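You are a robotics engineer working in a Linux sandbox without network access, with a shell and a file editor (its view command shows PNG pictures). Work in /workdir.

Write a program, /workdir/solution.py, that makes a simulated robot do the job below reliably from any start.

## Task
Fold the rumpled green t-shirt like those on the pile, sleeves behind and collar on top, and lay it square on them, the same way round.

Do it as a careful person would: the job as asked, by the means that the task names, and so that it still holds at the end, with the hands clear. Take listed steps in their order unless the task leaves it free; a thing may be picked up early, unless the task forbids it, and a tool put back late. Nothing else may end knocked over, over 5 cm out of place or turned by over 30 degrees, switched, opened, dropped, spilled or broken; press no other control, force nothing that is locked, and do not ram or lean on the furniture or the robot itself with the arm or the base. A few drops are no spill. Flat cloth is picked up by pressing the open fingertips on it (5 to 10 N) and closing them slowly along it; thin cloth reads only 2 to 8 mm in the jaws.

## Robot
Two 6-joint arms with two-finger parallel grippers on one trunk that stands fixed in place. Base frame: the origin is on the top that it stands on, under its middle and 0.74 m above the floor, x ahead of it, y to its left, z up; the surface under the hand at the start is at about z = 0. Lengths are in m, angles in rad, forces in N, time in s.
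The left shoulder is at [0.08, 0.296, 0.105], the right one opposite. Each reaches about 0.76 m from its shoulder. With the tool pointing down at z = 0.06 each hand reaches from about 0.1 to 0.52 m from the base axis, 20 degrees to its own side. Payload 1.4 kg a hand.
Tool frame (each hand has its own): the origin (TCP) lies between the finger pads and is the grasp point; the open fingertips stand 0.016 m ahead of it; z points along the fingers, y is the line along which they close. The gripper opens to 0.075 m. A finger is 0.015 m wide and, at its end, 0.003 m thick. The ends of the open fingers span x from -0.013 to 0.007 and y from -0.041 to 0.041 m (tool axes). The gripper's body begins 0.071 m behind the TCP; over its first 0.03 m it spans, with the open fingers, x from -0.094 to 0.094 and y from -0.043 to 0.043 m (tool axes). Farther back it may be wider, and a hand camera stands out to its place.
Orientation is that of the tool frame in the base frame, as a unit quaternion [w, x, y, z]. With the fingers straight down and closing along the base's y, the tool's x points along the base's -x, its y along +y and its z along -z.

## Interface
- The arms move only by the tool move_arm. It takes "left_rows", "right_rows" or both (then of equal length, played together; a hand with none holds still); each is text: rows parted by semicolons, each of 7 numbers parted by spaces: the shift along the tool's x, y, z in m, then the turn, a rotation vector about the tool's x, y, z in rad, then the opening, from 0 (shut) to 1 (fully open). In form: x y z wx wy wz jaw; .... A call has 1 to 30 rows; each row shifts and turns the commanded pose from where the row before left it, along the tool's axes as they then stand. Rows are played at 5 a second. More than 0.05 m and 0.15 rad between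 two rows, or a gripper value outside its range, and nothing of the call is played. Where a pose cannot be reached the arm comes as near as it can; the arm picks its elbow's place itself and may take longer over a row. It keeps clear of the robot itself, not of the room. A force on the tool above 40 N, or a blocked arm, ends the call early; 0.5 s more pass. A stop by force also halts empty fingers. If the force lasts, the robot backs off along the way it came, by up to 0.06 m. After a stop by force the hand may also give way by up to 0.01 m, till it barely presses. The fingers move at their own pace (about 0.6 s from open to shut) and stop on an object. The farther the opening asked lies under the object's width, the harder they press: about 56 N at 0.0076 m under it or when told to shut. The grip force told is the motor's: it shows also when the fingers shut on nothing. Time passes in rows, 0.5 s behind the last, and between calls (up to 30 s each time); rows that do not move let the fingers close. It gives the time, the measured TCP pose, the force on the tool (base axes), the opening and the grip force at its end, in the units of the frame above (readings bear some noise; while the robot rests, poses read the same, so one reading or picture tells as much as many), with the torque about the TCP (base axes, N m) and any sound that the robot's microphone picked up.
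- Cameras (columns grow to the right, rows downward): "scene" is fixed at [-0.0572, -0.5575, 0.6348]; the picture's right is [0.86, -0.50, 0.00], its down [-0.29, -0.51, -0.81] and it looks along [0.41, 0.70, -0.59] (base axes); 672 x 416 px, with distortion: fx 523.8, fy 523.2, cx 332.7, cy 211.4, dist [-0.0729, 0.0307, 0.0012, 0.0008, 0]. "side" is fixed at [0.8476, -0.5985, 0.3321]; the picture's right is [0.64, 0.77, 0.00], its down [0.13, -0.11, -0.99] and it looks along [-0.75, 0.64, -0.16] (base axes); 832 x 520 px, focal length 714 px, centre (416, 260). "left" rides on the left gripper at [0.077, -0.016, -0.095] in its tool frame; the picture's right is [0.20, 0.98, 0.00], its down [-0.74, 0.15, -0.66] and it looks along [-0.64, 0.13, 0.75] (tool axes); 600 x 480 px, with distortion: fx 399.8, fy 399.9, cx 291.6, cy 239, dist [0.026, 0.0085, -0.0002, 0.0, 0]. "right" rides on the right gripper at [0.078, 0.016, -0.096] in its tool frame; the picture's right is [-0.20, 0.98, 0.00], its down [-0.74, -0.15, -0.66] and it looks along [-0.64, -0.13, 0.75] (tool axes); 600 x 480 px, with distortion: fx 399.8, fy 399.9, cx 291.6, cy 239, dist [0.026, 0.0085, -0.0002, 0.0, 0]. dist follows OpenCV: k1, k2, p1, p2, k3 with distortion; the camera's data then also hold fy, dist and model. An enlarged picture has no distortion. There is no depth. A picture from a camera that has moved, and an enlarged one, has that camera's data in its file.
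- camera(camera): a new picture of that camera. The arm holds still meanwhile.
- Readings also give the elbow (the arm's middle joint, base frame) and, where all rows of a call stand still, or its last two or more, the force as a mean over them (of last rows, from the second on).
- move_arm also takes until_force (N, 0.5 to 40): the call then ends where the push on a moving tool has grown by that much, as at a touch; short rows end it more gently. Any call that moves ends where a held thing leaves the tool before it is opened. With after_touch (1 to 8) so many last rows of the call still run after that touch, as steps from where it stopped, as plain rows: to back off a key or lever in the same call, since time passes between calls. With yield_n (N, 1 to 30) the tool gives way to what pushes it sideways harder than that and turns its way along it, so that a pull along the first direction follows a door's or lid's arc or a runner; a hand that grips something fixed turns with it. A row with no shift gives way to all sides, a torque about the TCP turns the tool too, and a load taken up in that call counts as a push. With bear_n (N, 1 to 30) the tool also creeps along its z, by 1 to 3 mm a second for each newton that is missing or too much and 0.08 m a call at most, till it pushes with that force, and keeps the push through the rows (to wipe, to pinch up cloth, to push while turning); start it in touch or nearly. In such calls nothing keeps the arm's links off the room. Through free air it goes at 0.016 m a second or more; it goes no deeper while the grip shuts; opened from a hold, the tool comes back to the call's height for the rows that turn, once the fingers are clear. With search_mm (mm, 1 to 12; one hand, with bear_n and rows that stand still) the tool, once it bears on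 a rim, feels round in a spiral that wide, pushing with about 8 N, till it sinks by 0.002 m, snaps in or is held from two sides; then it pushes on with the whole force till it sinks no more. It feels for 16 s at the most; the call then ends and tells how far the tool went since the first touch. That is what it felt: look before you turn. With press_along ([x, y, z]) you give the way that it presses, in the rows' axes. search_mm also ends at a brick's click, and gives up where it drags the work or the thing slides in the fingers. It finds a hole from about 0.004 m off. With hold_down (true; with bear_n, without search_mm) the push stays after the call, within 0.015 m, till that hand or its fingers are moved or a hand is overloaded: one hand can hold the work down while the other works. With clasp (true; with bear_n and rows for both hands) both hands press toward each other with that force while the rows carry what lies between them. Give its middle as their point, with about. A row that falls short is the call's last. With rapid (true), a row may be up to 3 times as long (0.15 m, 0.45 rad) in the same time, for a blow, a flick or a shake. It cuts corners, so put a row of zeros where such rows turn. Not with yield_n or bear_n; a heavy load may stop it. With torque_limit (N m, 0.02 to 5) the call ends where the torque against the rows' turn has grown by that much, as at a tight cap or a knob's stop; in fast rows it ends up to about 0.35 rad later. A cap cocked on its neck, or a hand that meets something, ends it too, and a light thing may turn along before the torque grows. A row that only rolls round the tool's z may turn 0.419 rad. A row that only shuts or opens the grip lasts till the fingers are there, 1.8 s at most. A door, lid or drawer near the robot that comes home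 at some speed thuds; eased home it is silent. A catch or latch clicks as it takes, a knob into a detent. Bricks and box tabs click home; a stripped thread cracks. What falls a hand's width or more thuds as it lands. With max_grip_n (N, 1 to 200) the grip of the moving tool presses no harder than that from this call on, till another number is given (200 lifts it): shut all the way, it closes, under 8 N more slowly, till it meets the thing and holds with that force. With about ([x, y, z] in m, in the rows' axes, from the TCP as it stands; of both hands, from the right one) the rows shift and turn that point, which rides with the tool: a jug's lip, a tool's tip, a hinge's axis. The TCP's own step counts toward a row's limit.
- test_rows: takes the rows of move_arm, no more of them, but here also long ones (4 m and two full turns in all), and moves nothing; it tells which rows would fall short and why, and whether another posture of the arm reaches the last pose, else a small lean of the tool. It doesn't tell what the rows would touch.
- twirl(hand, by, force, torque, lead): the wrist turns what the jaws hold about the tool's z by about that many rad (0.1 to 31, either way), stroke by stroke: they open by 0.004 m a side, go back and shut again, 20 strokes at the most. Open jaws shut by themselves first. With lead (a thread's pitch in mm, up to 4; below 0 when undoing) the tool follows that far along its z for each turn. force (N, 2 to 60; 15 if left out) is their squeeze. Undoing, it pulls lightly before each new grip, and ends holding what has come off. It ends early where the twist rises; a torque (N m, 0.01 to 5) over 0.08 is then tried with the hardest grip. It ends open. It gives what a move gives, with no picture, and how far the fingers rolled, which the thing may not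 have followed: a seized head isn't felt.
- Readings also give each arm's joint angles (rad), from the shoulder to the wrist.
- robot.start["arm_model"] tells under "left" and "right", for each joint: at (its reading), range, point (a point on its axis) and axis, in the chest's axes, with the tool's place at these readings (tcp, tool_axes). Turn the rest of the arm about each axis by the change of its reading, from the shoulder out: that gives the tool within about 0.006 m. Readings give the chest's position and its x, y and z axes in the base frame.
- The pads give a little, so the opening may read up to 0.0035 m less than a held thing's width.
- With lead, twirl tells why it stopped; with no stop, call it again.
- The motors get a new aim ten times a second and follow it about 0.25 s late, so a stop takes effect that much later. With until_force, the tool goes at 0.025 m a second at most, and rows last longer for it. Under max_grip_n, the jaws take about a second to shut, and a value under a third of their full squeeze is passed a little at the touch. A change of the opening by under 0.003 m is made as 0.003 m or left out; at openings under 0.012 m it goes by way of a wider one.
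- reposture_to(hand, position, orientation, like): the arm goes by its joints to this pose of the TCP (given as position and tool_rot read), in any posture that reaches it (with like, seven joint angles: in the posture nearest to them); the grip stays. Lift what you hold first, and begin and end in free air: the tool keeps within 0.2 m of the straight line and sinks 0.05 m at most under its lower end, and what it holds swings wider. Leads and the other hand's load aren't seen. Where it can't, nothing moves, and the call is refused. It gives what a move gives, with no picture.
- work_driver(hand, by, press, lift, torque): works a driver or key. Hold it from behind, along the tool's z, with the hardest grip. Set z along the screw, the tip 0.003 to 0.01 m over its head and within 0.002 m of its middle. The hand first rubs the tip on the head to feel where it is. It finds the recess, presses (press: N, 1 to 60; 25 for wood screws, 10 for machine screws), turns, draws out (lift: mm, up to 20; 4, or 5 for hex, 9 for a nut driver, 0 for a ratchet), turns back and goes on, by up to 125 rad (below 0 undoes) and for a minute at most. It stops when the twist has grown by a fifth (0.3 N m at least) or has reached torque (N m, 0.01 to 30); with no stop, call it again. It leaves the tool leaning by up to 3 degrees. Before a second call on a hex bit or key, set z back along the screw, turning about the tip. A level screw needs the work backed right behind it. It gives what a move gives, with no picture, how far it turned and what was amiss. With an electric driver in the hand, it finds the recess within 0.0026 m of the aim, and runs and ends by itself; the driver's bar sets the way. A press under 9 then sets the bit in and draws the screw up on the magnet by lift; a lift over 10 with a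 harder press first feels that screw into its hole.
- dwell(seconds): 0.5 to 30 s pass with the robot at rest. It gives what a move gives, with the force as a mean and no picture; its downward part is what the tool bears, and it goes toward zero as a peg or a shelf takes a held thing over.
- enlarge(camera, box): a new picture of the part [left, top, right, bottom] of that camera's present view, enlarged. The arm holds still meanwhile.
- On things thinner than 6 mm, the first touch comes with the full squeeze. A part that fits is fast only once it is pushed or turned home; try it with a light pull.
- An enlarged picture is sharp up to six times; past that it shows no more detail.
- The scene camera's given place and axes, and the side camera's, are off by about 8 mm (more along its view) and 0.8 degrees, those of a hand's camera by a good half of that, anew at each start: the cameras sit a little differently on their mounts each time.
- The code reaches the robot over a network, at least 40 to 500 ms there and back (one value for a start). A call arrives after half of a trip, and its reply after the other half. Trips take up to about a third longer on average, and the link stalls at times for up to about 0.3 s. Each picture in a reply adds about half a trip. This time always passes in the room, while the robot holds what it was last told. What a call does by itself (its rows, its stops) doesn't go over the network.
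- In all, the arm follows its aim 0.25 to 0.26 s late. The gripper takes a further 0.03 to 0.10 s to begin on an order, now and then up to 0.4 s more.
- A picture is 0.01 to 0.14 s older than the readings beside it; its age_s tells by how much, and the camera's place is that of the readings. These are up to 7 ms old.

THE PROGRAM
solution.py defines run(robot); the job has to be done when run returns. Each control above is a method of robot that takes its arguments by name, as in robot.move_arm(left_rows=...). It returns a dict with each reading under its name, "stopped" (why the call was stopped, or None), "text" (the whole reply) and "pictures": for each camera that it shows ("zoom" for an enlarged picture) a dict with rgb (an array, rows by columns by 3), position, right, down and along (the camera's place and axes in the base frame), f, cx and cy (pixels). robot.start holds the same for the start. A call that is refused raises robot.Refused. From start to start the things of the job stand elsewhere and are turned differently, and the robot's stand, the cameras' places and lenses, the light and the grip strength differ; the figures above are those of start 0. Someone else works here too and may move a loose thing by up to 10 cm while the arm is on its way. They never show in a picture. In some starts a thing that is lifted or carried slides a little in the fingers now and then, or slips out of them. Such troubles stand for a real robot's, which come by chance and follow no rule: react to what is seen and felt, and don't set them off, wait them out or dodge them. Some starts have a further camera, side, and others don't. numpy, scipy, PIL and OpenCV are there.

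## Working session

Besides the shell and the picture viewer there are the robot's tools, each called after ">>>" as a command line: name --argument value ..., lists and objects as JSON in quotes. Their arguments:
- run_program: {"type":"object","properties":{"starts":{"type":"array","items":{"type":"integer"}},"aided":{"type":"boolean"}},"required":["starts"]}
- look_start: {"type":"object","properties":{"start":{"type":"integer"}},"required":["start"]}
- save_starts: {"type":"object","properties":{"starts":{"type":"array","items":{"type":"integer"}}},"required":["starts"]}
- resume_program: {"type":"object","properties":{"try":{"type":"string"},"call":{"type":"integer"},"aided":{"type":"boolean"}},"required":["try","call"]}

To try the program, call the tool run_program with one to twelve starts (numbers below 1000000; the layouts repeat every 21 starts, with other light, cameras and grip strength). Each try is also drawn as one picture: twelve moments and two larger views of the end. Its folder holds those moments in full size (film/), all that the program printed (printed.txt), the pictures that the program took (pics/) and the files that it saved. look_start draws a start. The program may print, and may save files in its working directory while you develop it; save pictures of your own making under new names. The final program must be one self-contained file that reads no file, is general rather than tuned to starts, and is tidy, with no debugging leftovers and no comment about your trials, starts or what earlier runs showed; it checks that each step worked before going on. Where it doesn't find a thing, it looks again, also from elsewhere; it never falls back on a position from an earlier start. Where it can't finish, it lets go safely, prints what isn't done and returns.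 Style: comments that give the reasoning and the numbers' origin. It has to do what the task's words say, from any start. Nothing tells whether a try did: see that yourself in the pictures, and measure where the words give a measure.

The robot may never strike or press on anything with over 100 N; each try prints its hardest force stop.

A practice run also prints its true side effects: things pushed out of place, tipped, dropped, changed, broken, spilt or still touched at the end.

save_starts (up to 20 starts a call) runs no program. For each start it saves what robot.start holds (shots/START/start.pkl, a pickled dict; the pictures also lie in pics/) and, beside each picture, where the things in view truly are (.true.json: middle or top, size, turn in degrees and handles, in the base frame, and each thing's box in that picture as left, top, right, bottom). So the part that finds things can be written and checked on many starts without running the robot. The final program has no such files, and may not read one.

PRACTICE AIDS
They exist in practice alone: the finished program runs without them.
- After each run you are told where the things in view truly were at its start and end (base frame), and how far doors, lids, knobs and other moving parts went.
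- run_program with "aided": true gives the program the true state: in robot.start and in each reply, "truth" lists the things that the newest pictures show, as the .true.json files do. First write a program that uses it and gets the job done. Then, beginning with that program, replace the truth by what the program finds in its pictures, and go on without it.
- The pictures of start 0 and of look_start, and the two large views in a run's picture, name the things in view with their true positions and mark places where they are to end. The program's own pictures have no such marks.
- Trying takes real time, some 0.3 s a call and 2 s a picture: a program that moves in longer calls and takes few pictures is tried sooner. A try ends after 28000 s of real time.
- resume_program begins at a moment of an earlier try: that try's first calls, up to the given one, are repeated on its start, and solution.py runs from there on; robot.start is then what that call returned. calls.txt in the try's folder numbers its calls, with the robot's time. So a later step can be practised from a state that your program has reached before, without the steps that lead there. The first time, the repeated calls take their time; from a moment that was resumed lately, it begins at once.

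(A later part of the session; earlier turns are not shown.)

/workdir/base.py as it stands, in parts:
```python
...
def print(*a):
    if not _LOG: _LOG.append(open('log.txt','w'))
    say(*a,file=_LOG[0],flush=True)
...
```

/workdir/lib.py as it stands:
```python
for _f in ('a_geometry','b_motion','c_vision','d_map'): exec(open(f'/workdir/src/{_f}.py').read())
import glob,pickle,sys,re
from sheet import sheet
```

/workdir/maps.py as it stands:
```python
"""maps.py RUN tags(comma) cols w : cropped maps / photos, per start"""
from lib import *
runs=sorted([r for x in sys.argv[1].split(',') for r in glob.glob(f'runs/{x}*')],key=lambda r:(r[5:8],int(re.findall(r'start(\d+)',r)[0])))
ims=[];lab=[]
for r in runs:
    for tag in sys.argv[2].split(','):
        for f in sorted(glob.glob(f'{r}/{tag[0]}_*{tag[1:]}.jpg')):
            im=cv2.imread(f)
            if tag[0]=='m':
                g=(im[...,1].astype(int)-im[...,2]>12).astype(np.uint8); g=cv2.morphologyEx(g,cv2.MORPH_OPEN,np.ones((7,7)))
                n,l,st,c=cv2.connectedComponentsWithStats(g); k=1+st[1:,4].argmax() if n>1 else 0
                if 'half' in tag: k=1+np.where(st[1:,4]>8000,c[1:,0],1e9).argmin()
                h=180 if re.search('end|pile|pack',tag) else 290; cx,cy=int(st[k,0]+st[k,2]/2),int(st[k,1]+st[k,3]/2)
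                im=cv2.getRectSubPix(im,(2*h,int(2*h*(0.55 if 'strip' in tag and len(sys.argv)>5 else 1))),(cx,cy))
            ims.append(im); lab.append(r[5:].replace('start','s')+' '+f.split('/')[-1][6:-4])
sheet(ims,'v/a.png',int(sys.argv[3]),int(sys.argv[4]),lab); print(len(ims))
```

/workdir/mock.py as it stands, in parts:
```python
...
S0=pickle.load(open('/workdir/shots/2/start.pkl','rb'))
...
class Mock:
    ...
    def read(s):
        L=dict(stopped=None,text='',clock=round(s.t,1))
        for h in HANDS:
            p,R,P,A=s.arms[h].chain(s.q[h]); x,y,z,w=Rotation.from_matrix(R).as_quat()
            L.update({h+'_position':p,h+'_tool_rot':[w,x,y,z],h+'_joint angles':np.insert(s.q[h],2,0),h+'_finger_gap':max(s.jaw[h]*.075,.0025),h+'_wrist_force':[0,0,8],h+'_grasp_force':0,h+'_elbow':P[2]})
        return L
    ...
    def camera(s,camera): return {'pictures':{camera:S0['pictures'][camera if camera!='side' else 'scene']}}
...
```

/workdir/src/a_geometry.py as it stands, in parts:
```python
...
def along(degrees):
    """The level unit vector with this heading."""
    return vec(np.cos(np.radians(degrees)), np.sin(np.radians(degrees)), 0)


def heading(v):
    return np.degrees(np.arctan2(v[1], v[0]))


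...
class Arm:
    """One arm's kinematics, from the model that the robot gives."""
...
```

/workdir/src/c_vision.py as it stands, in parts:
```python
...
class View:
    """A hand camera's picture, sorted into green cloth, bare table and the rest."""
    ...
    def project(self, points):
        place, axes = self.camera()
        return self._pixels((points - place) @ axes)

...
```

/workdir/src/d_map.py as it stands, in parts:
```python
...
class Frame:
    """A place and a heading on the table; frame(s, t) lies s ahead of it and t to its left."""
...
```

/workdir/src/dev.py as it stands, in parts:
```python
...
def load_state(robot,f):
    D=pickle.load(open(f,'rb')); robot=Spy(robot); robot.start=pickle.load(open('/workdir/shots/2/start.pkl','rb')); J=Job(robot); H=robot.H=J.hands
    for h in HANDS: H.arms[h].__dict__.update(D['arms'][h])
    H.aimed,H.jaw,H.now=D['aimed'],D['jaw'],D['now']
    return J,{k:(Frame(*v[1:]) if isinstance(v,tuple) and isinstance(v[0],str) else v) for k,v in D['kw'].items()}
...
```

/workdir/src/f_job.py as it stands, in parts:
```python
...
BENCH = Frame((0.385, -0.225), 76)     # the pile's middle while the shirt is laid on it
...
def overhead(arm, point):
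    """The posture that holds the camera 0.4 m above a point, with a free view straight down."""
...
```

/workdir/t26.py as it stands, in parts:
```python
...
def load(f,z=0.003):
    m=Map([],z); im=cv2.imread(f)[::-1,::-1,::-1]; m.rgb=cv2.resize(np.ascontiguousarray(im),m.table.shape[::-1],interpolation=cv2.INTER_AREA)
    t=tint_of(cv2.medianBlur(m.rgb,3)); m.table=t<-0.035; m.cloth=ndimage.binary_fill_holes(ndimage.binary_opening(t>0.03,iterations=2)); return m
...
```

View /workdir/v/a.png

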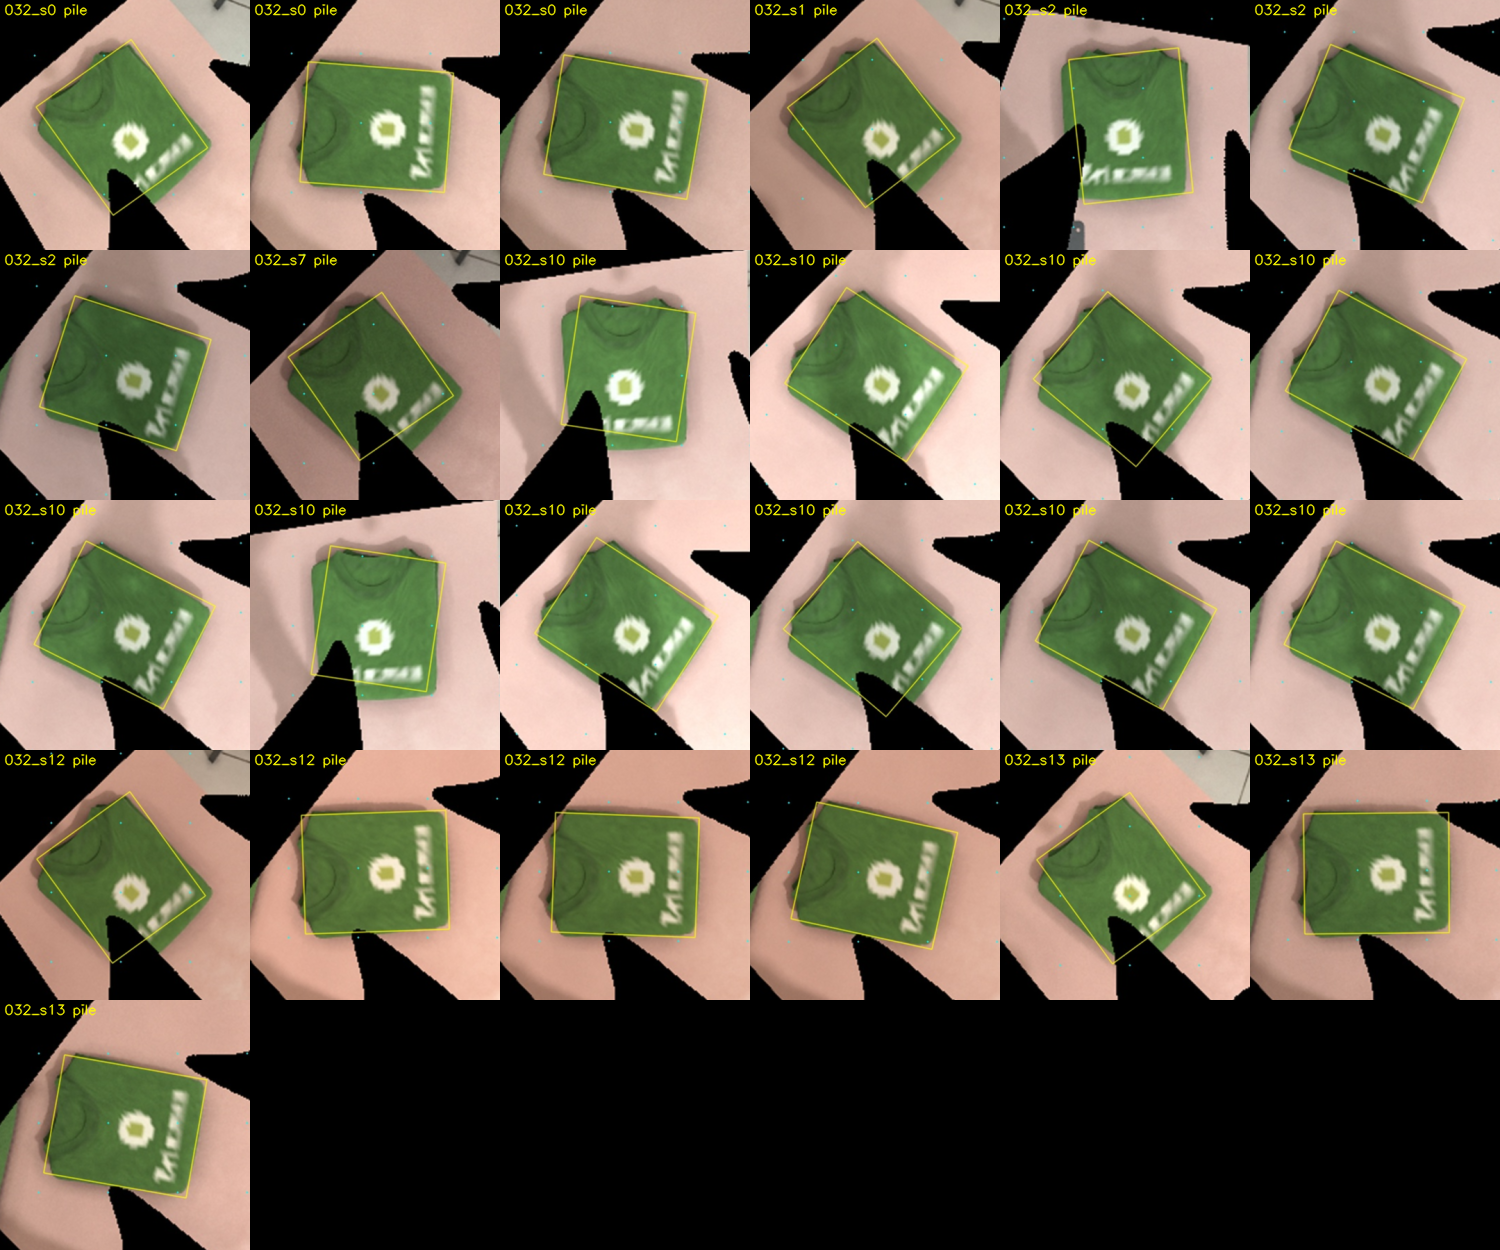

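```bash
cd /workdir && for s in 0 2 3 4 5 8 12 13 10; do echo "== $s"; grep -E "pile \[|^push|^stack|^home|^fetched" runs/032_start$s/printed.txt | cut -c1-150; done
```

```text
== 0
 pile [506, -296, -44.0]
fetched [ 0.394 -0.223  0.   ] 86  pile [402, -196, -1.0]
fetched [ 0.394 -0.222  0.   ] 80  pile [402, -196, -6.0]
stack [ 0.398 -0.236  0.   ] 79 0.227 0.201
push -90 0.137 -43
stack [ 0.512 -0.33   0.   ] 31 0.217 0.199
 pile [528, -277, -53.0]
push 0 -0.004 4
home [ 0.497 -0.326  0.   ] 35 True
== 2
 pile [248, -467, -89.0]
fetched [ 0.369 -0.233  0.   ] 68  pile [355, -220, -26.0]
fetched [ 0.375 -0.228  0.   ] 72  pile [364, -218, -18.0]
stack [ 0.379 -0.236  0.   ] 76 0.212 0.199
push 180 0.299 -70
stack [ 0.222 -0.518  0.   ] 17 0.212 0.206
 pile [231, -496, -74.0]
push 0 0.041 -11
stack [ 0.242 -0.508  0.   ] 7 0.206 0.203
 pile [248, -492, -84.0]
push 90 0.025 -1
stack [ 0.25  -0.452  0.   ] -1 0.198 0.192
 pile [252, -428, -92.0]
push 180 0.019 7
stack [ 0.199 -0.463  0.   ] 16 0.191 0.191
 pile [214, -435, -83.0]
push 90 -0.005 -10
home [ 0.246 -0.483  0.   ] 6 False
== 3
 pile [298, -417, -89.0]
fetched [ 0.368 -0.242  0.   ] 56  pile [366, -237, -31.0]
fetched [ 0.373 -0.245  0.   ] 70  pile [372, -236, -25.0]
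fetched [ 0.377 -0.232  0.   ] 71  pile [378, -223, -24.0]
stack [ 0.383 -0.247  0.   ] 71 0.223 0.195
push 180 0.216 -75
stack [ 0.255 -0.482  0.   ] 18 0.222 0.195
 pile [274, -451, -75.0]
push 90 0.066 -22
stack [ 0.273 -0.419  0.   ] -15 0.195 0.189
 pile [287, -397, -102.0]
push 90 0.007 11
stack [ 0.278 -0.409  0.   ] -9 0.197 0.191
 pile [291, -389, -96.0]
push 90 -0.006 4
home [ 0.294 -0.427  0.   ] -4 True
== 4
 pile [541, -331, -44.0]
fetched [ 0.395 -0.218  0.   ] 88  pile [377, -206, -1.0]
fetched [ 0.394 -0.219  0.   ] 87  pile [376, -207, -2.0]
fetched [ 0.394 -0.22   0.   ] 85  pile [375, -208, -4.0]
fetched [ 0.394 -0.22   0.   ] 82  pile [375, -208, -7.0]
stack [ 0.397 -0.229  0.   ] 80 0.226 0.198
push -90 0.203 -38
stack [ 0.581 -0.342  0.   ] 35 0.192 0.183
 pile [559, -329, -52.0]
push -90 -0.002 7
home [ 0.56  -0.343  0.   ] 41 True
== 5
 pile [506, -296, -44.0]
fetched [ 0.399 -0.225  0.   ] 90  pile [384, -217, 1.0]
fetched [ 0.398 -0.224  0.   ] 82  pile [383, -217, -7.0]
stack [ 0.406 -0.224  0.   ] 83 0.216 0.186
push -90 0.145 -46
stack [ 0.545 -0.294  0.   ] 36 0.195 0.187
 pile [516, -284, -55.0]
push -90 0.001 1
home [ 0.527 -0.298  0.   ] 37 True
== 8
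 pile [506, -296, -44.0]
fetched [ 0.393 -0.219  0.   ] 86  pile [399, -209, -3.0]
fetched [ 0.391 -0.221  0.   ] 85  pile [397, -210, -4.0]
fetched [ 0.392 -0.22   0.   ] 79  pile [398, -210, -10.0]
stack [ 0.399 -0.23   0.   ] 81 0.219 0.207
push -90 0.132 -42
stack [ 0.522 -0.311  0.   ] 42 0.213 0.211
 pile [532, -286, -50.0]
push 0 -0.004 -4
home [ 0.502 -0.307  0.   ] 38 True
== 12
 pile [506, -296, -44.0]
fetched [ 0.395 -0.225  0.   ] 92  pile [384, -217, 3.0]
fetched [ 0.396 -0.224  0.   ] 88  pile [386, -216, -1.0]
fetched [ 0.395 -0.223  0.   ] 78  pile [387, -215, -12.0]
stack [ 0.401 -0.232  0.   ] 79 0.216 0.196
push -90 0.143 -43
stack [ 0.535 -0.298  0.   ] 27 0.183 0.18
 pile [519, -289, -59.0]
push -90 0.002 9
home [ 0.522 -0.301  0.   ] 36 True
== 13
 pile [506, -296, -44.0]
fetched [ 0.396 -0.228  0.   ] 91  pile [383, -228, 0.0]
fetched [ 0.395 -0.225  0.   ] 80  pile [384, -225, -11.0]
stack [ 0.402 -0.235  0.   ] 78 0.219 0.206
push -90 0.138 -42
stack [ 0.538 -0.293  0.   ] 20 0.186 0.2
 pile [521, -296, -62.0]
push 0 -0.002 16
home [ 0.526 -0.288  0.   ] 36 True
== 10
 pile [298, -417, -89.0]
fetched [ 0.358 -0.258  0.   ] 57  pile [347, -250, -37.0]
fetched [ 0.373 -0.228  0.   ] 50  pile [358, -226, -36.0]
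fetched [ 0.381 -0.236  0.   ] 62  pile [369, -229, -32.0]
fetched [ 0.382 -0.233  0.   ] 63  pile [371, -226, -29.0]
```

```bash
cd /workdir && ls runs/032_start10 runs/032_start10/film; cat runs/032_start10/printed.txt | tail -20; ls runs/032_start10/*.png runs/032_start10/*.txt
```

```text
runs/032_start10:
calls.txt
film
film.png
log.txt
m_056_spread.jpg
m_087_halve.jpg
m_091_pile.jpg
m_105_pile.jpg
m_115_pile.jpg
m_127_pile.jpg
m_139_pile.jpg
p_076_scene_hang.jpg
p_140_scene_trouble.jpg
pics
printed.txt
solution.py
state_56.pkl

runs/032_start10/film:
00_0s.png
01_17s.png
02_40s.png
03_61s.png
04_81s.png
05_105s.png
06_119s.png
07_141s.png
08_167s.png
09_198s.png
10_239s.png
11_257s.png
 pile [298, -417, -89.0]
gaps 0.0019 0.0015
flat 0.0035 0.387
state 56
gaps 0.0031 0.0032
half 0.0066 0.211
fetched [ 0.358 -0.258  0.   ] 57  pile [347, -250, -37.0]
fetched [ 0.373 -0.228  0.   ] 50  pile [358, -226, -36.0]
fetched [ 0.381 -0.236  0.   ] 62  pile [369, -229, -32.0]
fetched [ 0.382 -0.233  0.   ] 63  pile [371, -226, -29.0]
TROUBLE Traceback (most recent call last):
  File "solution.py", line 1113, in run
    try: J.work()
         ~~~~~~^^
  File "solution.py", line 1082, in work
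    pile = self.fetch_pile(home)
  File "solution.py", line 1064, in fetch_pile
    raise Trouble("the pile did not slide to where both hands reach it")
<run_path>.Trouble: the pile did not slide to where both hands reach it

runs/032_start10/calls.txt
runs/032_start10/film.png
runs/032_start10/log.txt
runs/032_start10/printed.txt
```

View /workdir/runs/032_start10/film.png

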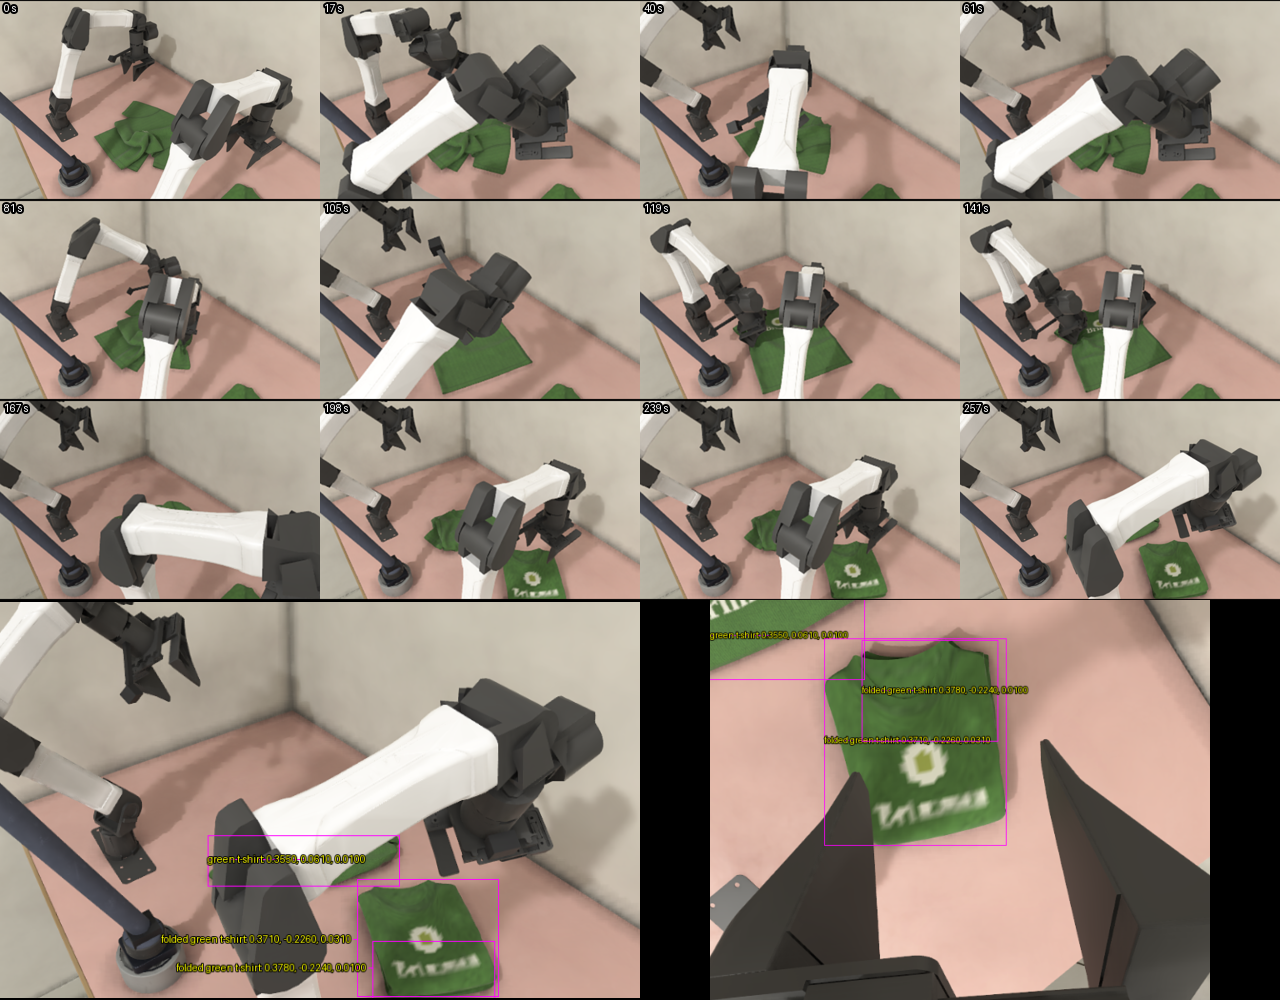

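```bash
cd /workdir && python - <<'E'
import json
T=json.load(open('shots/10/pics/000_scene.true.json'))
T=T['things'] if isinstance(T,dict) else T
for t in T: print(json.dumps(t)[:700])
E
```

```text
{"name": "green t-shirt", "centre": [0.291, 0.029, 0.009], "corners": [[0.383, 0.25, 0.003], [0.136, 0.155, 0.002], [0.289, -0.182, 0.003], [0.471, -0.033, 0.007]], "top_z": 0.051, "own_corners": [[0.136, 0.155, 0.002], [0.176, -0.082, 0.002], [0.302, -0.179, 0.002], [0.392, 0.242, 0.003]], "lies_open": 0.64, "neck": [0.457, -0.016, 0.002], "box": [197, 210, 368, 359]}
{"name": "folded green t-shirt", "centre": [0.298, -0.417, 0.031], "size": [0.189, 0.229, 0.021], "yaw": -89.0, "tilt": 0, "foot_top_z": [0.021, 0.042], "box": [449, 383, 562, 429]}
{"name": "folded green t-shirt", "centre": [0.309, -0.424, 0.01], "size": [0.189, 0.229, 0.021], "yaw": -91.0, "tilt": 0, "foot_top_z": [-0.002, 0.022]}
```

```bash
cd /workdir && for s in 2 3; do echo "== $s"; grep -n -A16 -m1 "^plan" runs/032_start$s/log.txt | cut -c1-170; done; echo; grep -A12 -m1 "^plan" runs/032_start12/log.txt | cut -c1-170;  python maps.py 032_start2,032_start3,032_start12,032_start4 pscene_push,pside_push 4 400
```

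```text
== 2
188:plan -90 0.225 -28 0.055 [30. 30. 30. 30. 30. 30. 30.] 0.271
189-plan 180 0.299 21 0.013 [ 9.  9.  9. 10. 11. 13. 14.] 0.362
190-plan 0 -0.196 -28 0.034 [30. 30. 30. 30. 30. 79. 30.] 0.044
191-plan 90 0.037 28 0.055 [ 6.  9. 14. 20. 29. 30. 30.] 0.246
192-[196] 2s t=370.3 n=20   | r [426 -93 147] F[-4 -2 -3] g75.0/0
193-[197] 3s t=371.8 n=4   | r [432 -91  22] F[-5 -3  2] g75.0/0
194-[198] 7s t=373.1 n=3   | r [432 -89  19] F[5 2 6] g75.0/0
195-[199] 7s t=374.4 n=3   | r [433 -88  18] F[4 1 8] g75.0/0
196-[200] 48s t=381.1 n=30   | r [ 400 -444   10] F[ 4  1 10] g75.0/0
197-[201] 13s t=382.4 n=3   | r [ 378 -477   11] F[ 5  2 10] g75.0/0
198-[202] 16s t=383.9 n=4   | r [ 374 -482   13] F[1 4 7] g75.0/0
199-[203] 15s t=385.4 n=4   | r [ 373 -484   13] F[-1  5  6] g75.0/0
200-    push c [[292, -395, 50], [100, -441, 49], [167, -633, 65], [342, -580, 51]] own [[276, -442, 53], [318, -521, 45], [230, -485, 42], [241, -478, 44]] neck [321, -4
201-[206] 9s t=387.6 n=5   | r [ 384 -493  119] F[ 1  0 -1] g75.0/0
202-[207] 1s t=389.5 n=6   | l [254 304 295] F[ 0 -1 -2] g75.0/0 | r [ 231 -488  269] F[ 2 -2  3] g75.0/0
203-[209] 1s t=391.0 n=2   | l [256 304 298] F[ 0  1 -3] g75.0/0 | r [ 205 -507  267] F[1 1 1] g75.0/0
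204-    stack c [[293, -395, 47], [100, -440, 55], [168, -633, 70], [344, -579, 51]] own [[276, -442, 52], [318, -521, 43], [230, -485, 43], [241, -478, 45]] neck [321, -
== 3
156:plan -90 0.184 -28 0.055 [30. 30. 30. 30. 30. 30. 30.] 0.279
157-plan 180 0.216 28 0.024 [ 6.  4.  3.  4.  6.  7. 10.] 0.382
158-plan 0 -0.113 -28 0.034 [30. 30. 30. 30. 30. 30. 30.] 0.119
159-plan 90 -0.01 28 0.055 [ 6.  9. 13. 20. 30. 30. 30.] 0.273
160-[165] 3s t=345.8 n=21   | r [ 451 -114  149] F[-6 -3 -3] g75.1/0
161-[166] 3s t=347.5 n=4   | r [ 458 -109   28] F[-5 -2  3] g75.1/0
162-[167] 7s t=348.9 n=3   | r [ 461 -107   22] F[-2 -1  6] g74.7/0
163-[168] 7s t=350.4 n=3   | r [ 462 -106   20] F[-2 -2 10] g74.7/0
164-[169] 36s t=357.4 n=30   | r [ 440 -412   13] F[ 3  4 13] g75.1/0
165-[170] 12s t=358.9 n=3   | r [ 419 -443   13] F[ 7  3 11] g75.1/0
166-[171] 17s t=360.9 n=6   | r [ 412 -449   14] F[ 3  2 10] g75.1/0
167-[172] 14s t=363.0 n=6   | r [ 411 -451   13] F[ 2  4 10] g75.1/0
168-    push c [[316, -343, 62], [140, -418, 63], [188, -588, 44], [377, -525, 53]] own [[325, -390, 42], [327, -459, 42], [252, -461, 41], [281, -418, 41]] neck [360, -4
169-[175] 10s t=366.2 n=6   | r [ 419 -473  105] F[ 3 -3  0] g75.1/0
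170-[176] 1s t=368.2 n=6   | l [255 302 297] F[-1 -1 -2] g74.7/0 | r [ 271 -430  265] F[ 0 -1  3] g75.1/0
171-[178] 1s t=370.1 n=2   | l [255 302 299] F[-1  1 -1] g74.7/0 | r [ 240 -474  263] F[1 1 0] g75.1/0
172-    stack c [[320, -346, 63], [141, -416, 67], [185, -587, 45], [375, -530, 53]] own [[327, -392, 43], [327, -462, 43], [252, -461, 43], [282, -419, 43]] neck [362, -

plan -90 0.143 3 0.055 [30. 30. 30. 30. 30. 30. 30.] 0.287
plan 180 0.06 28 0.034 [-1. -4. -6. -7. -7. -7. -7.] 0.439
plan 0 0.073 -28 0.034 [30. 30. 30. 30. 30. 30. 30.] 0.273
plan 90 -0.122 -28 0.055 [ 1. -1. -2. -3. -3. -3. -2.] 0.433
[144] 2s t=302.9 n=14   | r [ 285 -155  148] F[1 0 1] g74.6/0
[145] 3s t=304.6 n=4   | r [ 286 -152   18] F[0 0 1] g74.6/0
[146] 6s t=305.7 n=1   | r [ 285 -154   12] F[0 2 1] g74.6/0
[147] 39s t=310.6 n=20   | r [ 499 -179   10] F[-8 -4 -1] g74.6/0
[148] 6s t=311.7 n=1   | r [ 505 -184   13] F[-5 -1  0] g74.6/0
    push c [[389, -267, 59], [467, -426, 71], [646, -344, 48], [536, -173, 55]] own [[555, -228, 45], [613, -289, 43], [516, -277, 43], [534, -263, 43]] neck [603, -245, 
[151] 11s t=314.7 n=5   | r [ 495 -170  134] F[-2  0 -3] g74.6/0
[152] 2s t=317.8 n=11   | l [254 300 297] F[-1  1  0] g74.9/0 | r [ 519 -319  268] F[-1  0 -2] g74.6/0
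    stack c [[388, -267, 58], [467, -426, 71], [646, -344, 48], [530, -165, 58]] own [[554, -227, 45], [613, -289, 43], [516, -277, 43], [534, -263, 43]] neck [603, -245,
18
```

View /workdir/v/a.png

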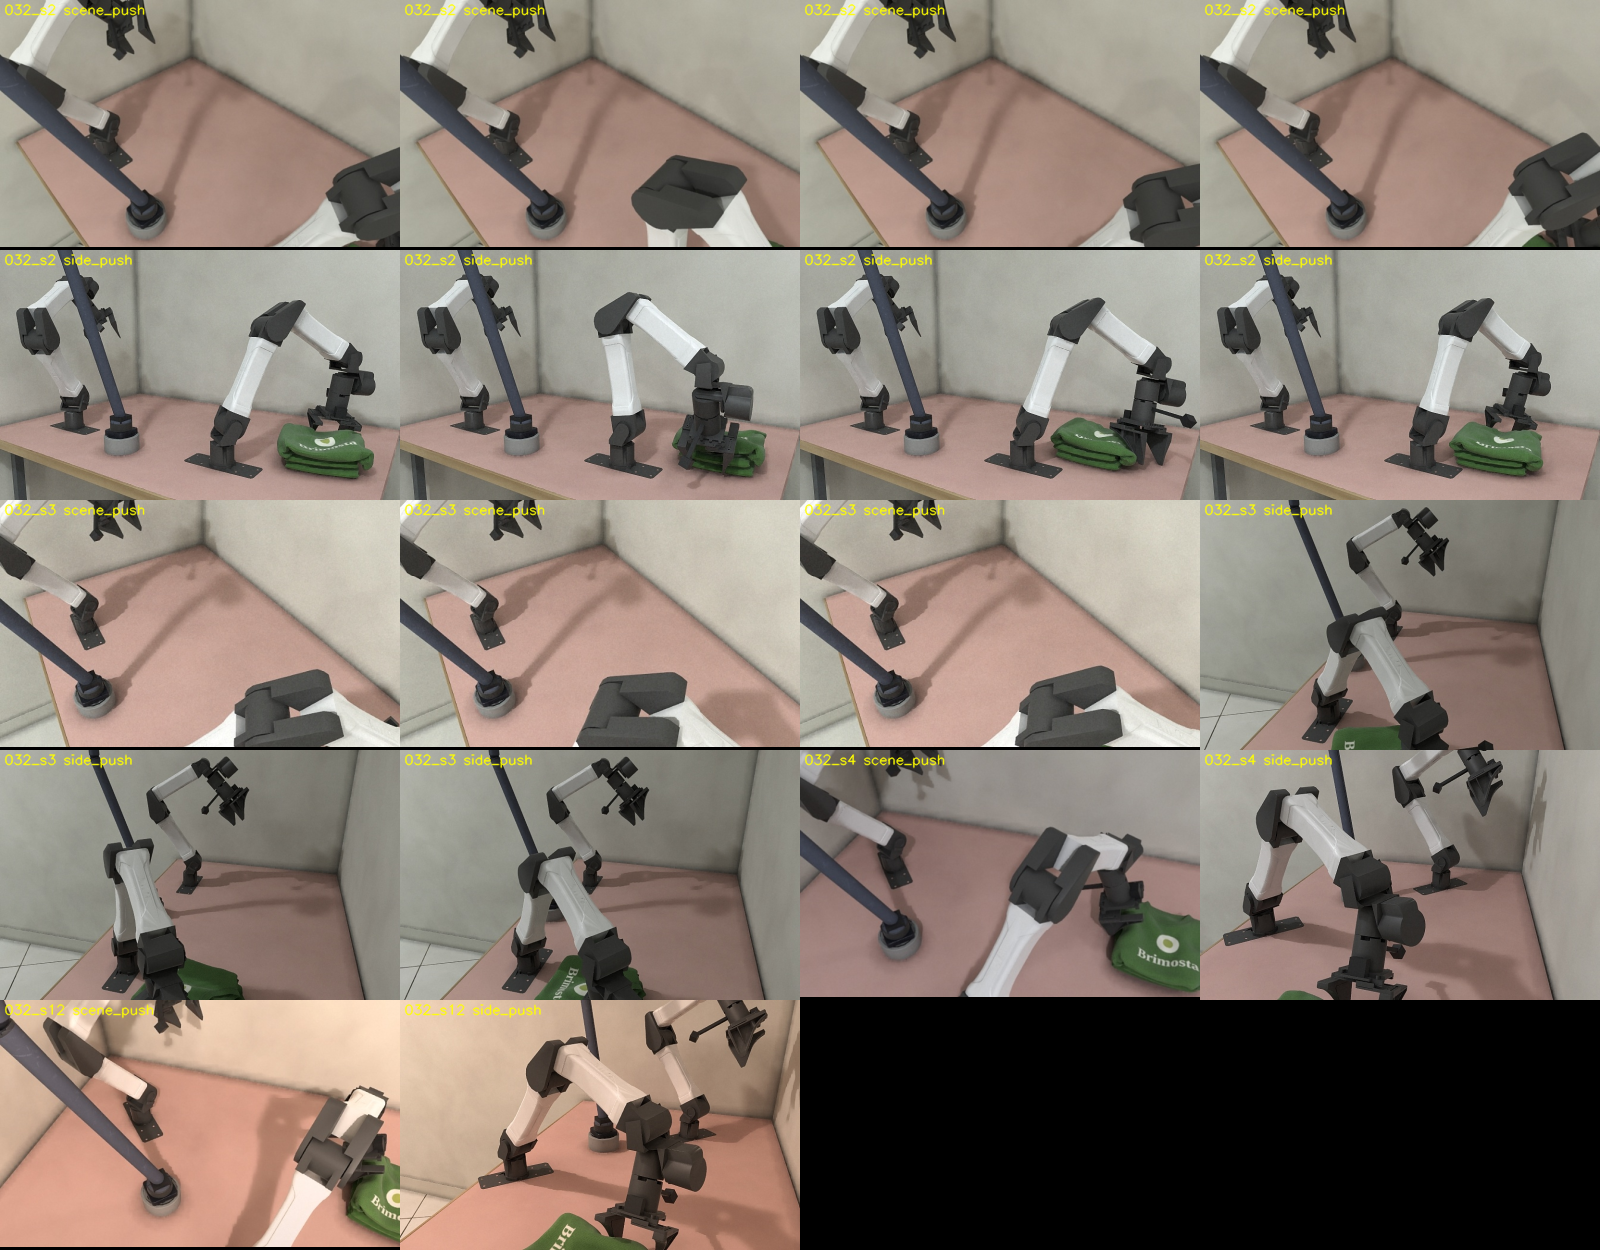

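```bash
cd /workdir && cat mock.py | head -80; cat t24.py | head -60; ls runs/032_start0/pics | head
```

```text
"""kinematic stand-in for the robot: reports elbow angle, IK errors and clearances per call"""
import pickle, numpy as np, os
os.makedirs('/tmp/mock',exist_ok=True); os.chdir('/tmp/mock')
G={}; exec(open('/workdir/solution.py').read(),G); globals().update({k:v for k,v in G.items() if not k.startswith('__')})
S0=pickle.load(open('/workdir/shots/2/start.pkl','rb'))
def spheres(arm,q):
    p,R,P,A=arm.chain(q); S=[];N=[]
    def add(c,r,n): S.append([*c,r]); N.append(n)
    add(arm.foot+[0,0,.04],.045,'base'); add(P[1],.05,'base')
    for f in np.linspace(.15,.85,6): add(P[1]+(P[2]-P[1])*f,.035,'upper')
    add(P[2],.055,'elbow')
    for f in np.linspace(.15,.85,6): add(P[2]+(P[3]-P[2])*f,.033,'fore')
    add(P[3],.04,'w1'); hub=p-R[:,2]*0.171; d=P[4]-hub; d/=np.linalg.norm(d); add(hub+d*0.085,.04,'w2'); add(hub+d*0.04,.04,'w2')
    for z in(-.19,-.15,-.11): add(p+R[:,2]*z,.036,'motor')
    for x in(-.075,-.04,.04,.075):
        for y in(-.025,.025): add(p+R@[x,y,-.085],.02,'body')
    add(p+R@[.105,0,-.125],.025,'cam'); add(p+R@[0,0,-.035],.02,'finger')
    return np.array(S),N
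MAST=np.array([[0,0,0.03,.055]]+[[*(vec(0,0,.08)+(vec(-.057,-.557,.66)-vec(0,0,.08))*f*0),.02] for f in np.linspace(0,1,2)]+[[-0.02*z,0,z,.025] for z in np.linspace(.1,.8,15)])
class Mock:
    class Refused(Exception): pass
    def __init__(s,quiet=False):
        s.start=dict(S0); s.arms={h:Arm(S0['arm_model'][h],vec(0,0,.1049)) for h in HANDS}
        for a in s.arms.values(): a.low=a.low-0.05; a.high=a.high+0.05; a.low[2]=0.25; a.within_reach=lambda t,x:x
        s.q={h:np.array(S0[h+'_joint angles'])[Arm.MOVING] for h in HANDS}; s.cmd={h:s.arms[h].pose(s.q[h]) for h in HANDS}; s.jaw={h:1 for h in HANDS}; s.n=0; s.t=0; s.quiet=quiet; s.worst={}
        s.start=dict(S0,**s.read())
    def read(s):
        L=dict(stopped=None,text='',clock=round(s.t,1))
        for h in HANDS:
            p,R,P,A=s.arms[h].chain(s.q[h]); x,y,z,w=Rotation.from_matrix(R).as_quat()
            L.update({h+'_position':p,h+'_tool_rot':[w,x,y,z],h+'_joint angles':np.insert(s.q[h],2,0),h+'_finger_gap':max(s.jaw[h]*.075,.0025),h+'_wrist_force':[0,0,8],h+'_grasp_force':0,h+'_elbow':P[2]})
        return L
    def move_arm(s,**kw):
        rows={h:np.array([[float(x) for x in r.split()] for r in kw[h+'_rows'].split(';')]) for h in HANDS if h+'_rows' in kw}; s.n+=1
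        W={}
        def rec(k,v,tag=''):
            if k not in W or v<W[k][0]: W[k]=(v,tag)
        for i in range(len(next(iter(rows.values())))):
            for h in rows:
                r=rows[h][i]; assert np.linalg.norm(r[:3])<=.05*(3 if kw.get('rapid') else 1) and np.linalg.norm(r[3:6])<=.15*(3 if kw.get('rapid') else 1) and 0<=r[6]<=1,r
                p,R=s.cmd[h]; s.cmd[h]=p,R=p+R@r[:3],R@turn(r[3:6]); s.jaw[h]=r[6]
                if 'bear_n' in kw: s.cmd[h]=p,R=p-UP*(p+TIP*R[:,2])[2]+UP*.004,R
                q=s.arms[h].solve(p+TIP*R[:,2],R,s.q[h]); rec('jump',-np.abs(q-s.q[h]).max(),h[0]); s.q[h]=q; pp,RR=s.arms[h].pose(q)
                rec('ik',-np.linalg.norm(pp-p)-0.1*np.linalg.norm(rotvec(RR.T@R)),h[0]); rec('elbow',q[2],h[0])
            (a,na),(b,nb)=[spheres(s.arms[h],s.q[h]) for h in HANDS]
            D=np.linalg.norm(a[:,None,:3]-b[None,:,:3],axis=2)-a[:,3:]-b[:,3]; i,j=np.unravel_index(D.argmin(),D.shape); rec('arms',D.min(),na[i]+'/'+nb[j])
            c=np.r_[a,b]; n=['l'+x for x in na]+['r'+x for x in nb]; mv=np.array(['base' not in x for x in n])
            for k,d in dict(w45=0.54-c[:,:2]@along(45)[:2]-c[:,3],s45=0.40-c[:,:2]@along(135)[:2]-c[:,3],w0=0.595-c[:,0]-c[:,3],s0=0.47-c[:,1]-c[:,3],table=np.where(mv,c[:,2]-c[:,3],1),mast=(np.linalg.norm(c[:,None,:3]-MAST[None,:,:3],axis=2)-c[:,3:]-MAST[:,3]).min(1)).items(): rec(k,d.min(),n[d.argmin()])
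            for hh,(x,nx) in zip('lr',((a,na),(b,nb))):
                lo=np.array([m in('base','upper') for m in nx]); hi=np.array([m in('motor','body','cam','finger') for m in nx])
                rec('self',(np.linalg.norm(x[lo][:,None,:3]-x[hi][None,:,:3],axis=2)-x[lo][:,3:]-x[hi][:,3]).min(),hh)
            s.t+=.2
        s.t+=.7; lim=dict(jump=-.4,ik=-.003,elbow=.6,arms=.03,w45=.015,s45=.025,w0=.015,s0=.025,table=.01,mast=.025,self=.02)
        bad=[f'{k} {v:.3f} {t}' for k,(v,t) in W.items() if v<lim[k]]
        for k,v in W.items(): s.worst[k]=min(s.worst.get(k,(9,'')),v)
        if bad and not s.quiet: print(s.n,{h[0]:(s.cmd[h][0]*1e3).round().astype(int).tolist() for h in rows},bad)
        return s.read()
    def camera(s,camera): return {'pictures':{camera:S0['pictures'][camera if camera!='side' else 'scene']}}
    def dwell(s,seconds): return s.read()
def fresh(quiet=False):
    r=Spy(Mock(quiet)); J=Job(r); r.H=J.hands; return J
G['snap']=lambda *a:None
exec(open('/workdir/mock.py').read())
import glob,re,json
G['draw']=lambda *a:None; G['say']=lambda *a:None
class Sc:
    def differs(s,*a): return False
G['Map']=lambda *a:None
class L: halved=False; length=.22
G['Lay']=lambda s:L
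J=fresh(); H=J.hands; H.swing({h:PARK for h in HANDS}); H.view=lambda h:None
def W(t): r=J.hands.robot.r; print(t,{k:f'{v:.3f} {n}' for k,(v,n) in r.worst.items() if k in('arms','self','w45','w0','s45','mast','table','jump')}); r.worst={}
if __name__=='__main__':
  J.hands.robot.r.quiet=True; W('')
  for a,c in ((10,(0.37,0.05)),(-32,(0.41,-0.05)),(-22,(.35,-.125)),(35,(.325,.145)),(45,(.305,.04)),(-13,(.425,.02)),(78,FLAT(0.375)[:2])):
    F=Frame(c,a); G['find_shoulders']=lambda s:{h:F(0,SIDE[h]*.13) for h in HANDS}; H.swing({h:PARK for h in HANDS}); J.spread(Sc()); J.look(); W(f'spread {a}')
  J.hands.robot.r.quiet=False
  L.frame=Frame((0.277,-0.167),78); J.halve(Sc()); J.look(); W('halve')
  L.frame=HALVED; L.halved=True; J.halve(Sc()); J.look(); W('rehalve')
  for P in (BENCH,Frame(BENCH.origin+[.015,0,0],70),Frame(BENCH.origin-[.012,0,0],82)):
    H.swing({"right": overhead(H.arms["right"], P.origin), "left": PARK}); J.fold_sides(Sc(),P); H.swing({"right": overhead(H.arms["right"], P.origin), "left": PARK}); W('sides')
  inspect(J,BENCH); pat(J,BENCH); inspect(J,BENCH); W('insp')
  for c,a in (((.506,-.296),46),((.198,-.517),1)):
    H.swing({"right": overhead(H.arms["right"], BENCH.origin)}); J.push(BENCH,Frame(c,a)); W('push'); print(J.expected.origin)
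000_left.json
000_left.png
000_right.json
000_right.png
000_scene.json
000_scene.png
000_side.json
000_side.png
004_left.json
004_left.png
```

```bash
cd /workdir && cat > t27.py <<'E'
exec(open('/workdir/mock.py').read())
import glob,json
J,kw=load_state(Mock(),sorted(glob.glob('/workdir/runs/032_start0/state_*.pkl'))[0]); H=J.hands; arm=H.arms['right']
pic=dict(S0['pictures']['right']); 
v=View(arm,np.array(S0['right_joint angles'])[Arm.MOVING],pic)
def cover(F,qs,z=0.045):
    s,t=np.meshgrid(np.linspace(-.145,.145,30),np.linspace(-.125,.125,26)); P=np.array([F(a,b,z) for a,b in zip(s.ravel(),t.ravel())])
    seen=np.zeros(len(P),bool); each=[]
    for q in qs:
        v.readings=q-arm.offset; px=v.project(P); ok=(px[:,0]>2)&(px[:,0]<597)&(px[:,1]>2)&(px[:,1]<477)
        ok[ok]=v.clear[px[ok,1].astype(int),px[ok,0].astype(int)]; seen|=ok; each.append(round(ok.mean(),2))
    return round(seen.mean(),3),each
piles=[BENCH,Frame((.506,-.296),46),Frame((.541,-.331),46),Frame((.298,-.417),1),Frame((.248,-.467),1),Frame((.198,-.517),1)]
for F in piles:
    q=overhead(arm,F.origin); v.readings=q-arm.offset; c,R=v.camera(); print((c-F.origin).round(3),R[:,2].round(2),v.project(F(0,0,.04)).round())
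for name,f in {
 'one':lambda p:[overhead(arm,p)],
 'rad.06':lambda p:[overhead(arm,p),overhead(arm,p-0.06*along(heading(p-arm.foot)))],
 'rad.09':lambda p:[overhead(arm,p),overhead(arm,p-0.09*along(heading(p-arm.foot)))],
 **{f'j{k}{d:+}':(lambda p,k=k,d=d:[overhead(arm,p),overhead(arm,p)+d*np.eye(6)[k]]) for k in (0,3,4,5) for d in (-.3,.3)},
 **{f'pm{k}{d:+}':(lambda p,k=k,d=d:[overhead(arm,p)-d*np.eye(6)[k],overhead(arm,p)+d*np.eye(6)[k]]) for k in (0,3,4,5) for d in (.15,.25)},
 }.items(): print(name,[cover(F,f(F.origin))[0] for F in piles])
print(arm.low,arm.high)
E
python t27.py
```

```text
[-0.003  0.004  0.423] [-0.03 -0.2  -0.98] [254. 171.]
[-0.003  0.004  0.41 ] [-0.05 -0.19 -0.98] [254. 171.]
[-0.002  0.004  0.394] [-0.06 -0.19 -0.98] [254. 171.]
[0.001 0.005 0.402] [-0.16 -0.12 -0.98] [254. 171.]
[0.002 0.005 0.394] [-0.19 -0.06 -0.98] [254. 171.]
[0.003 0.004 0.398] [-0.2  -0.01 -0.98] [254. 171.]
one [np.float64(0.877), np.float64(0.885), np.float64(0.841), np.float64(0.863), np.float64(0.836), np.float64(0.854)]
rad.06 [np.float64(0.96), np.float64(0.95), np.float64(0.924), np.float64(0.914), np.float64(0.91), np.float64(0.937)]
rad.09 [np.float64(0.96), np.float64(0.967), np.float64(0.937), np.float64(0.912), np.float64(0.899), np.float64(0.929)]
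j0-0.3 [np.float64(0.949), np.float64(0.967), np.float64(0.937), np.float64(0.915), np.float64(0.897), np.float64(0.926)]
j0+0.3 [np.float64(0.967), np.float64(0.983), np.float64(0.977), np.float64(0.962), np.float64(0.941), np.float64(0.954)]
j3-0.3 [np.float64(0.981), np.float64(0.949), np.float64(0.941), np.float64(0.937), np.float64(0.955), np.float64(0.978)]
j3+0.3 [np.float64(0.953), np.float64(0.967), np.float64(0.937), np.float64(0.947), np.float64(0.941), np.float64(0.926)]
j4-0.3 [np.float64(0.967), np.float64(0.983), np.float64(0.971), np.float64(0.976), np.float64(0.968), np.float64(0.958)]
j4+0.3 [np.float64(0.959), np.float64(0.967), np.float64(0.937), np.float64(0.947), np.float64(0.94), np.float64(0.945)]
j5-0.3 [np.float64(0.951), np.float64(0.963), np.float64(0.933), np.float64(0.947), np.float64(0.928), np.float64(0.936)]
j5+0.3 [np.float64(0.974), np.float64(0.977), np.float64(0.958), np.float64(0.968), np.float64(0.953), np.float64(0.964)]
pm0+0.15 [np.float64(0.991), np.float64(0.99), np.float64(0.99), np.float64(0.955), np.float64(0.955), np.float64(0.956)]
pm0+0.25 [np.float64(1.0), np.float64(0.973), np.float64(0.954), np.float64(0.977), np.float64(0.972), np.float64(0.996)]
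pm3+0.15 [np.float64(1.0), np.float64(0.996), np.float64(0.991), np.float64(0.995), np.float64(0.992), np.float64(0.995)]
pm3+0.25 [np.float64(0.976), np.float64(0.969), np.float64(0.956), np.float64(0.972), np.float64(0.959), np.float64(0.969)]
pm4+0.15 [np.float64(0.995), np.float64(0.99), np.float64(0.987), np.float64(0.996), np.float64(0.986), np.float64(0.992)]
pm4+0.25 [np.float64(0.976), np.float64(0.982), np.float64(0.979), np.float64(0.977), np.float64(0.976), np.float64(0.968)]
pm5+0.15 [np.float64(0.967), np.float64(0.969), np.float64(0.945), np.float64(0.965), np.float64(0.942), np.float64(0.951)]
pm5+0.25 [np.float64(0.974), np.float64(0.994), np.float64(0.979), np.float64(0.994), np.float64(0.965), np.float64(0.96)]
[-2.52309 -1.47589  0.62    -1.47589  0.09491 -1.99949] [2.95942 1.99949 2.99433 1.47589 3.04669 1.99949]
```

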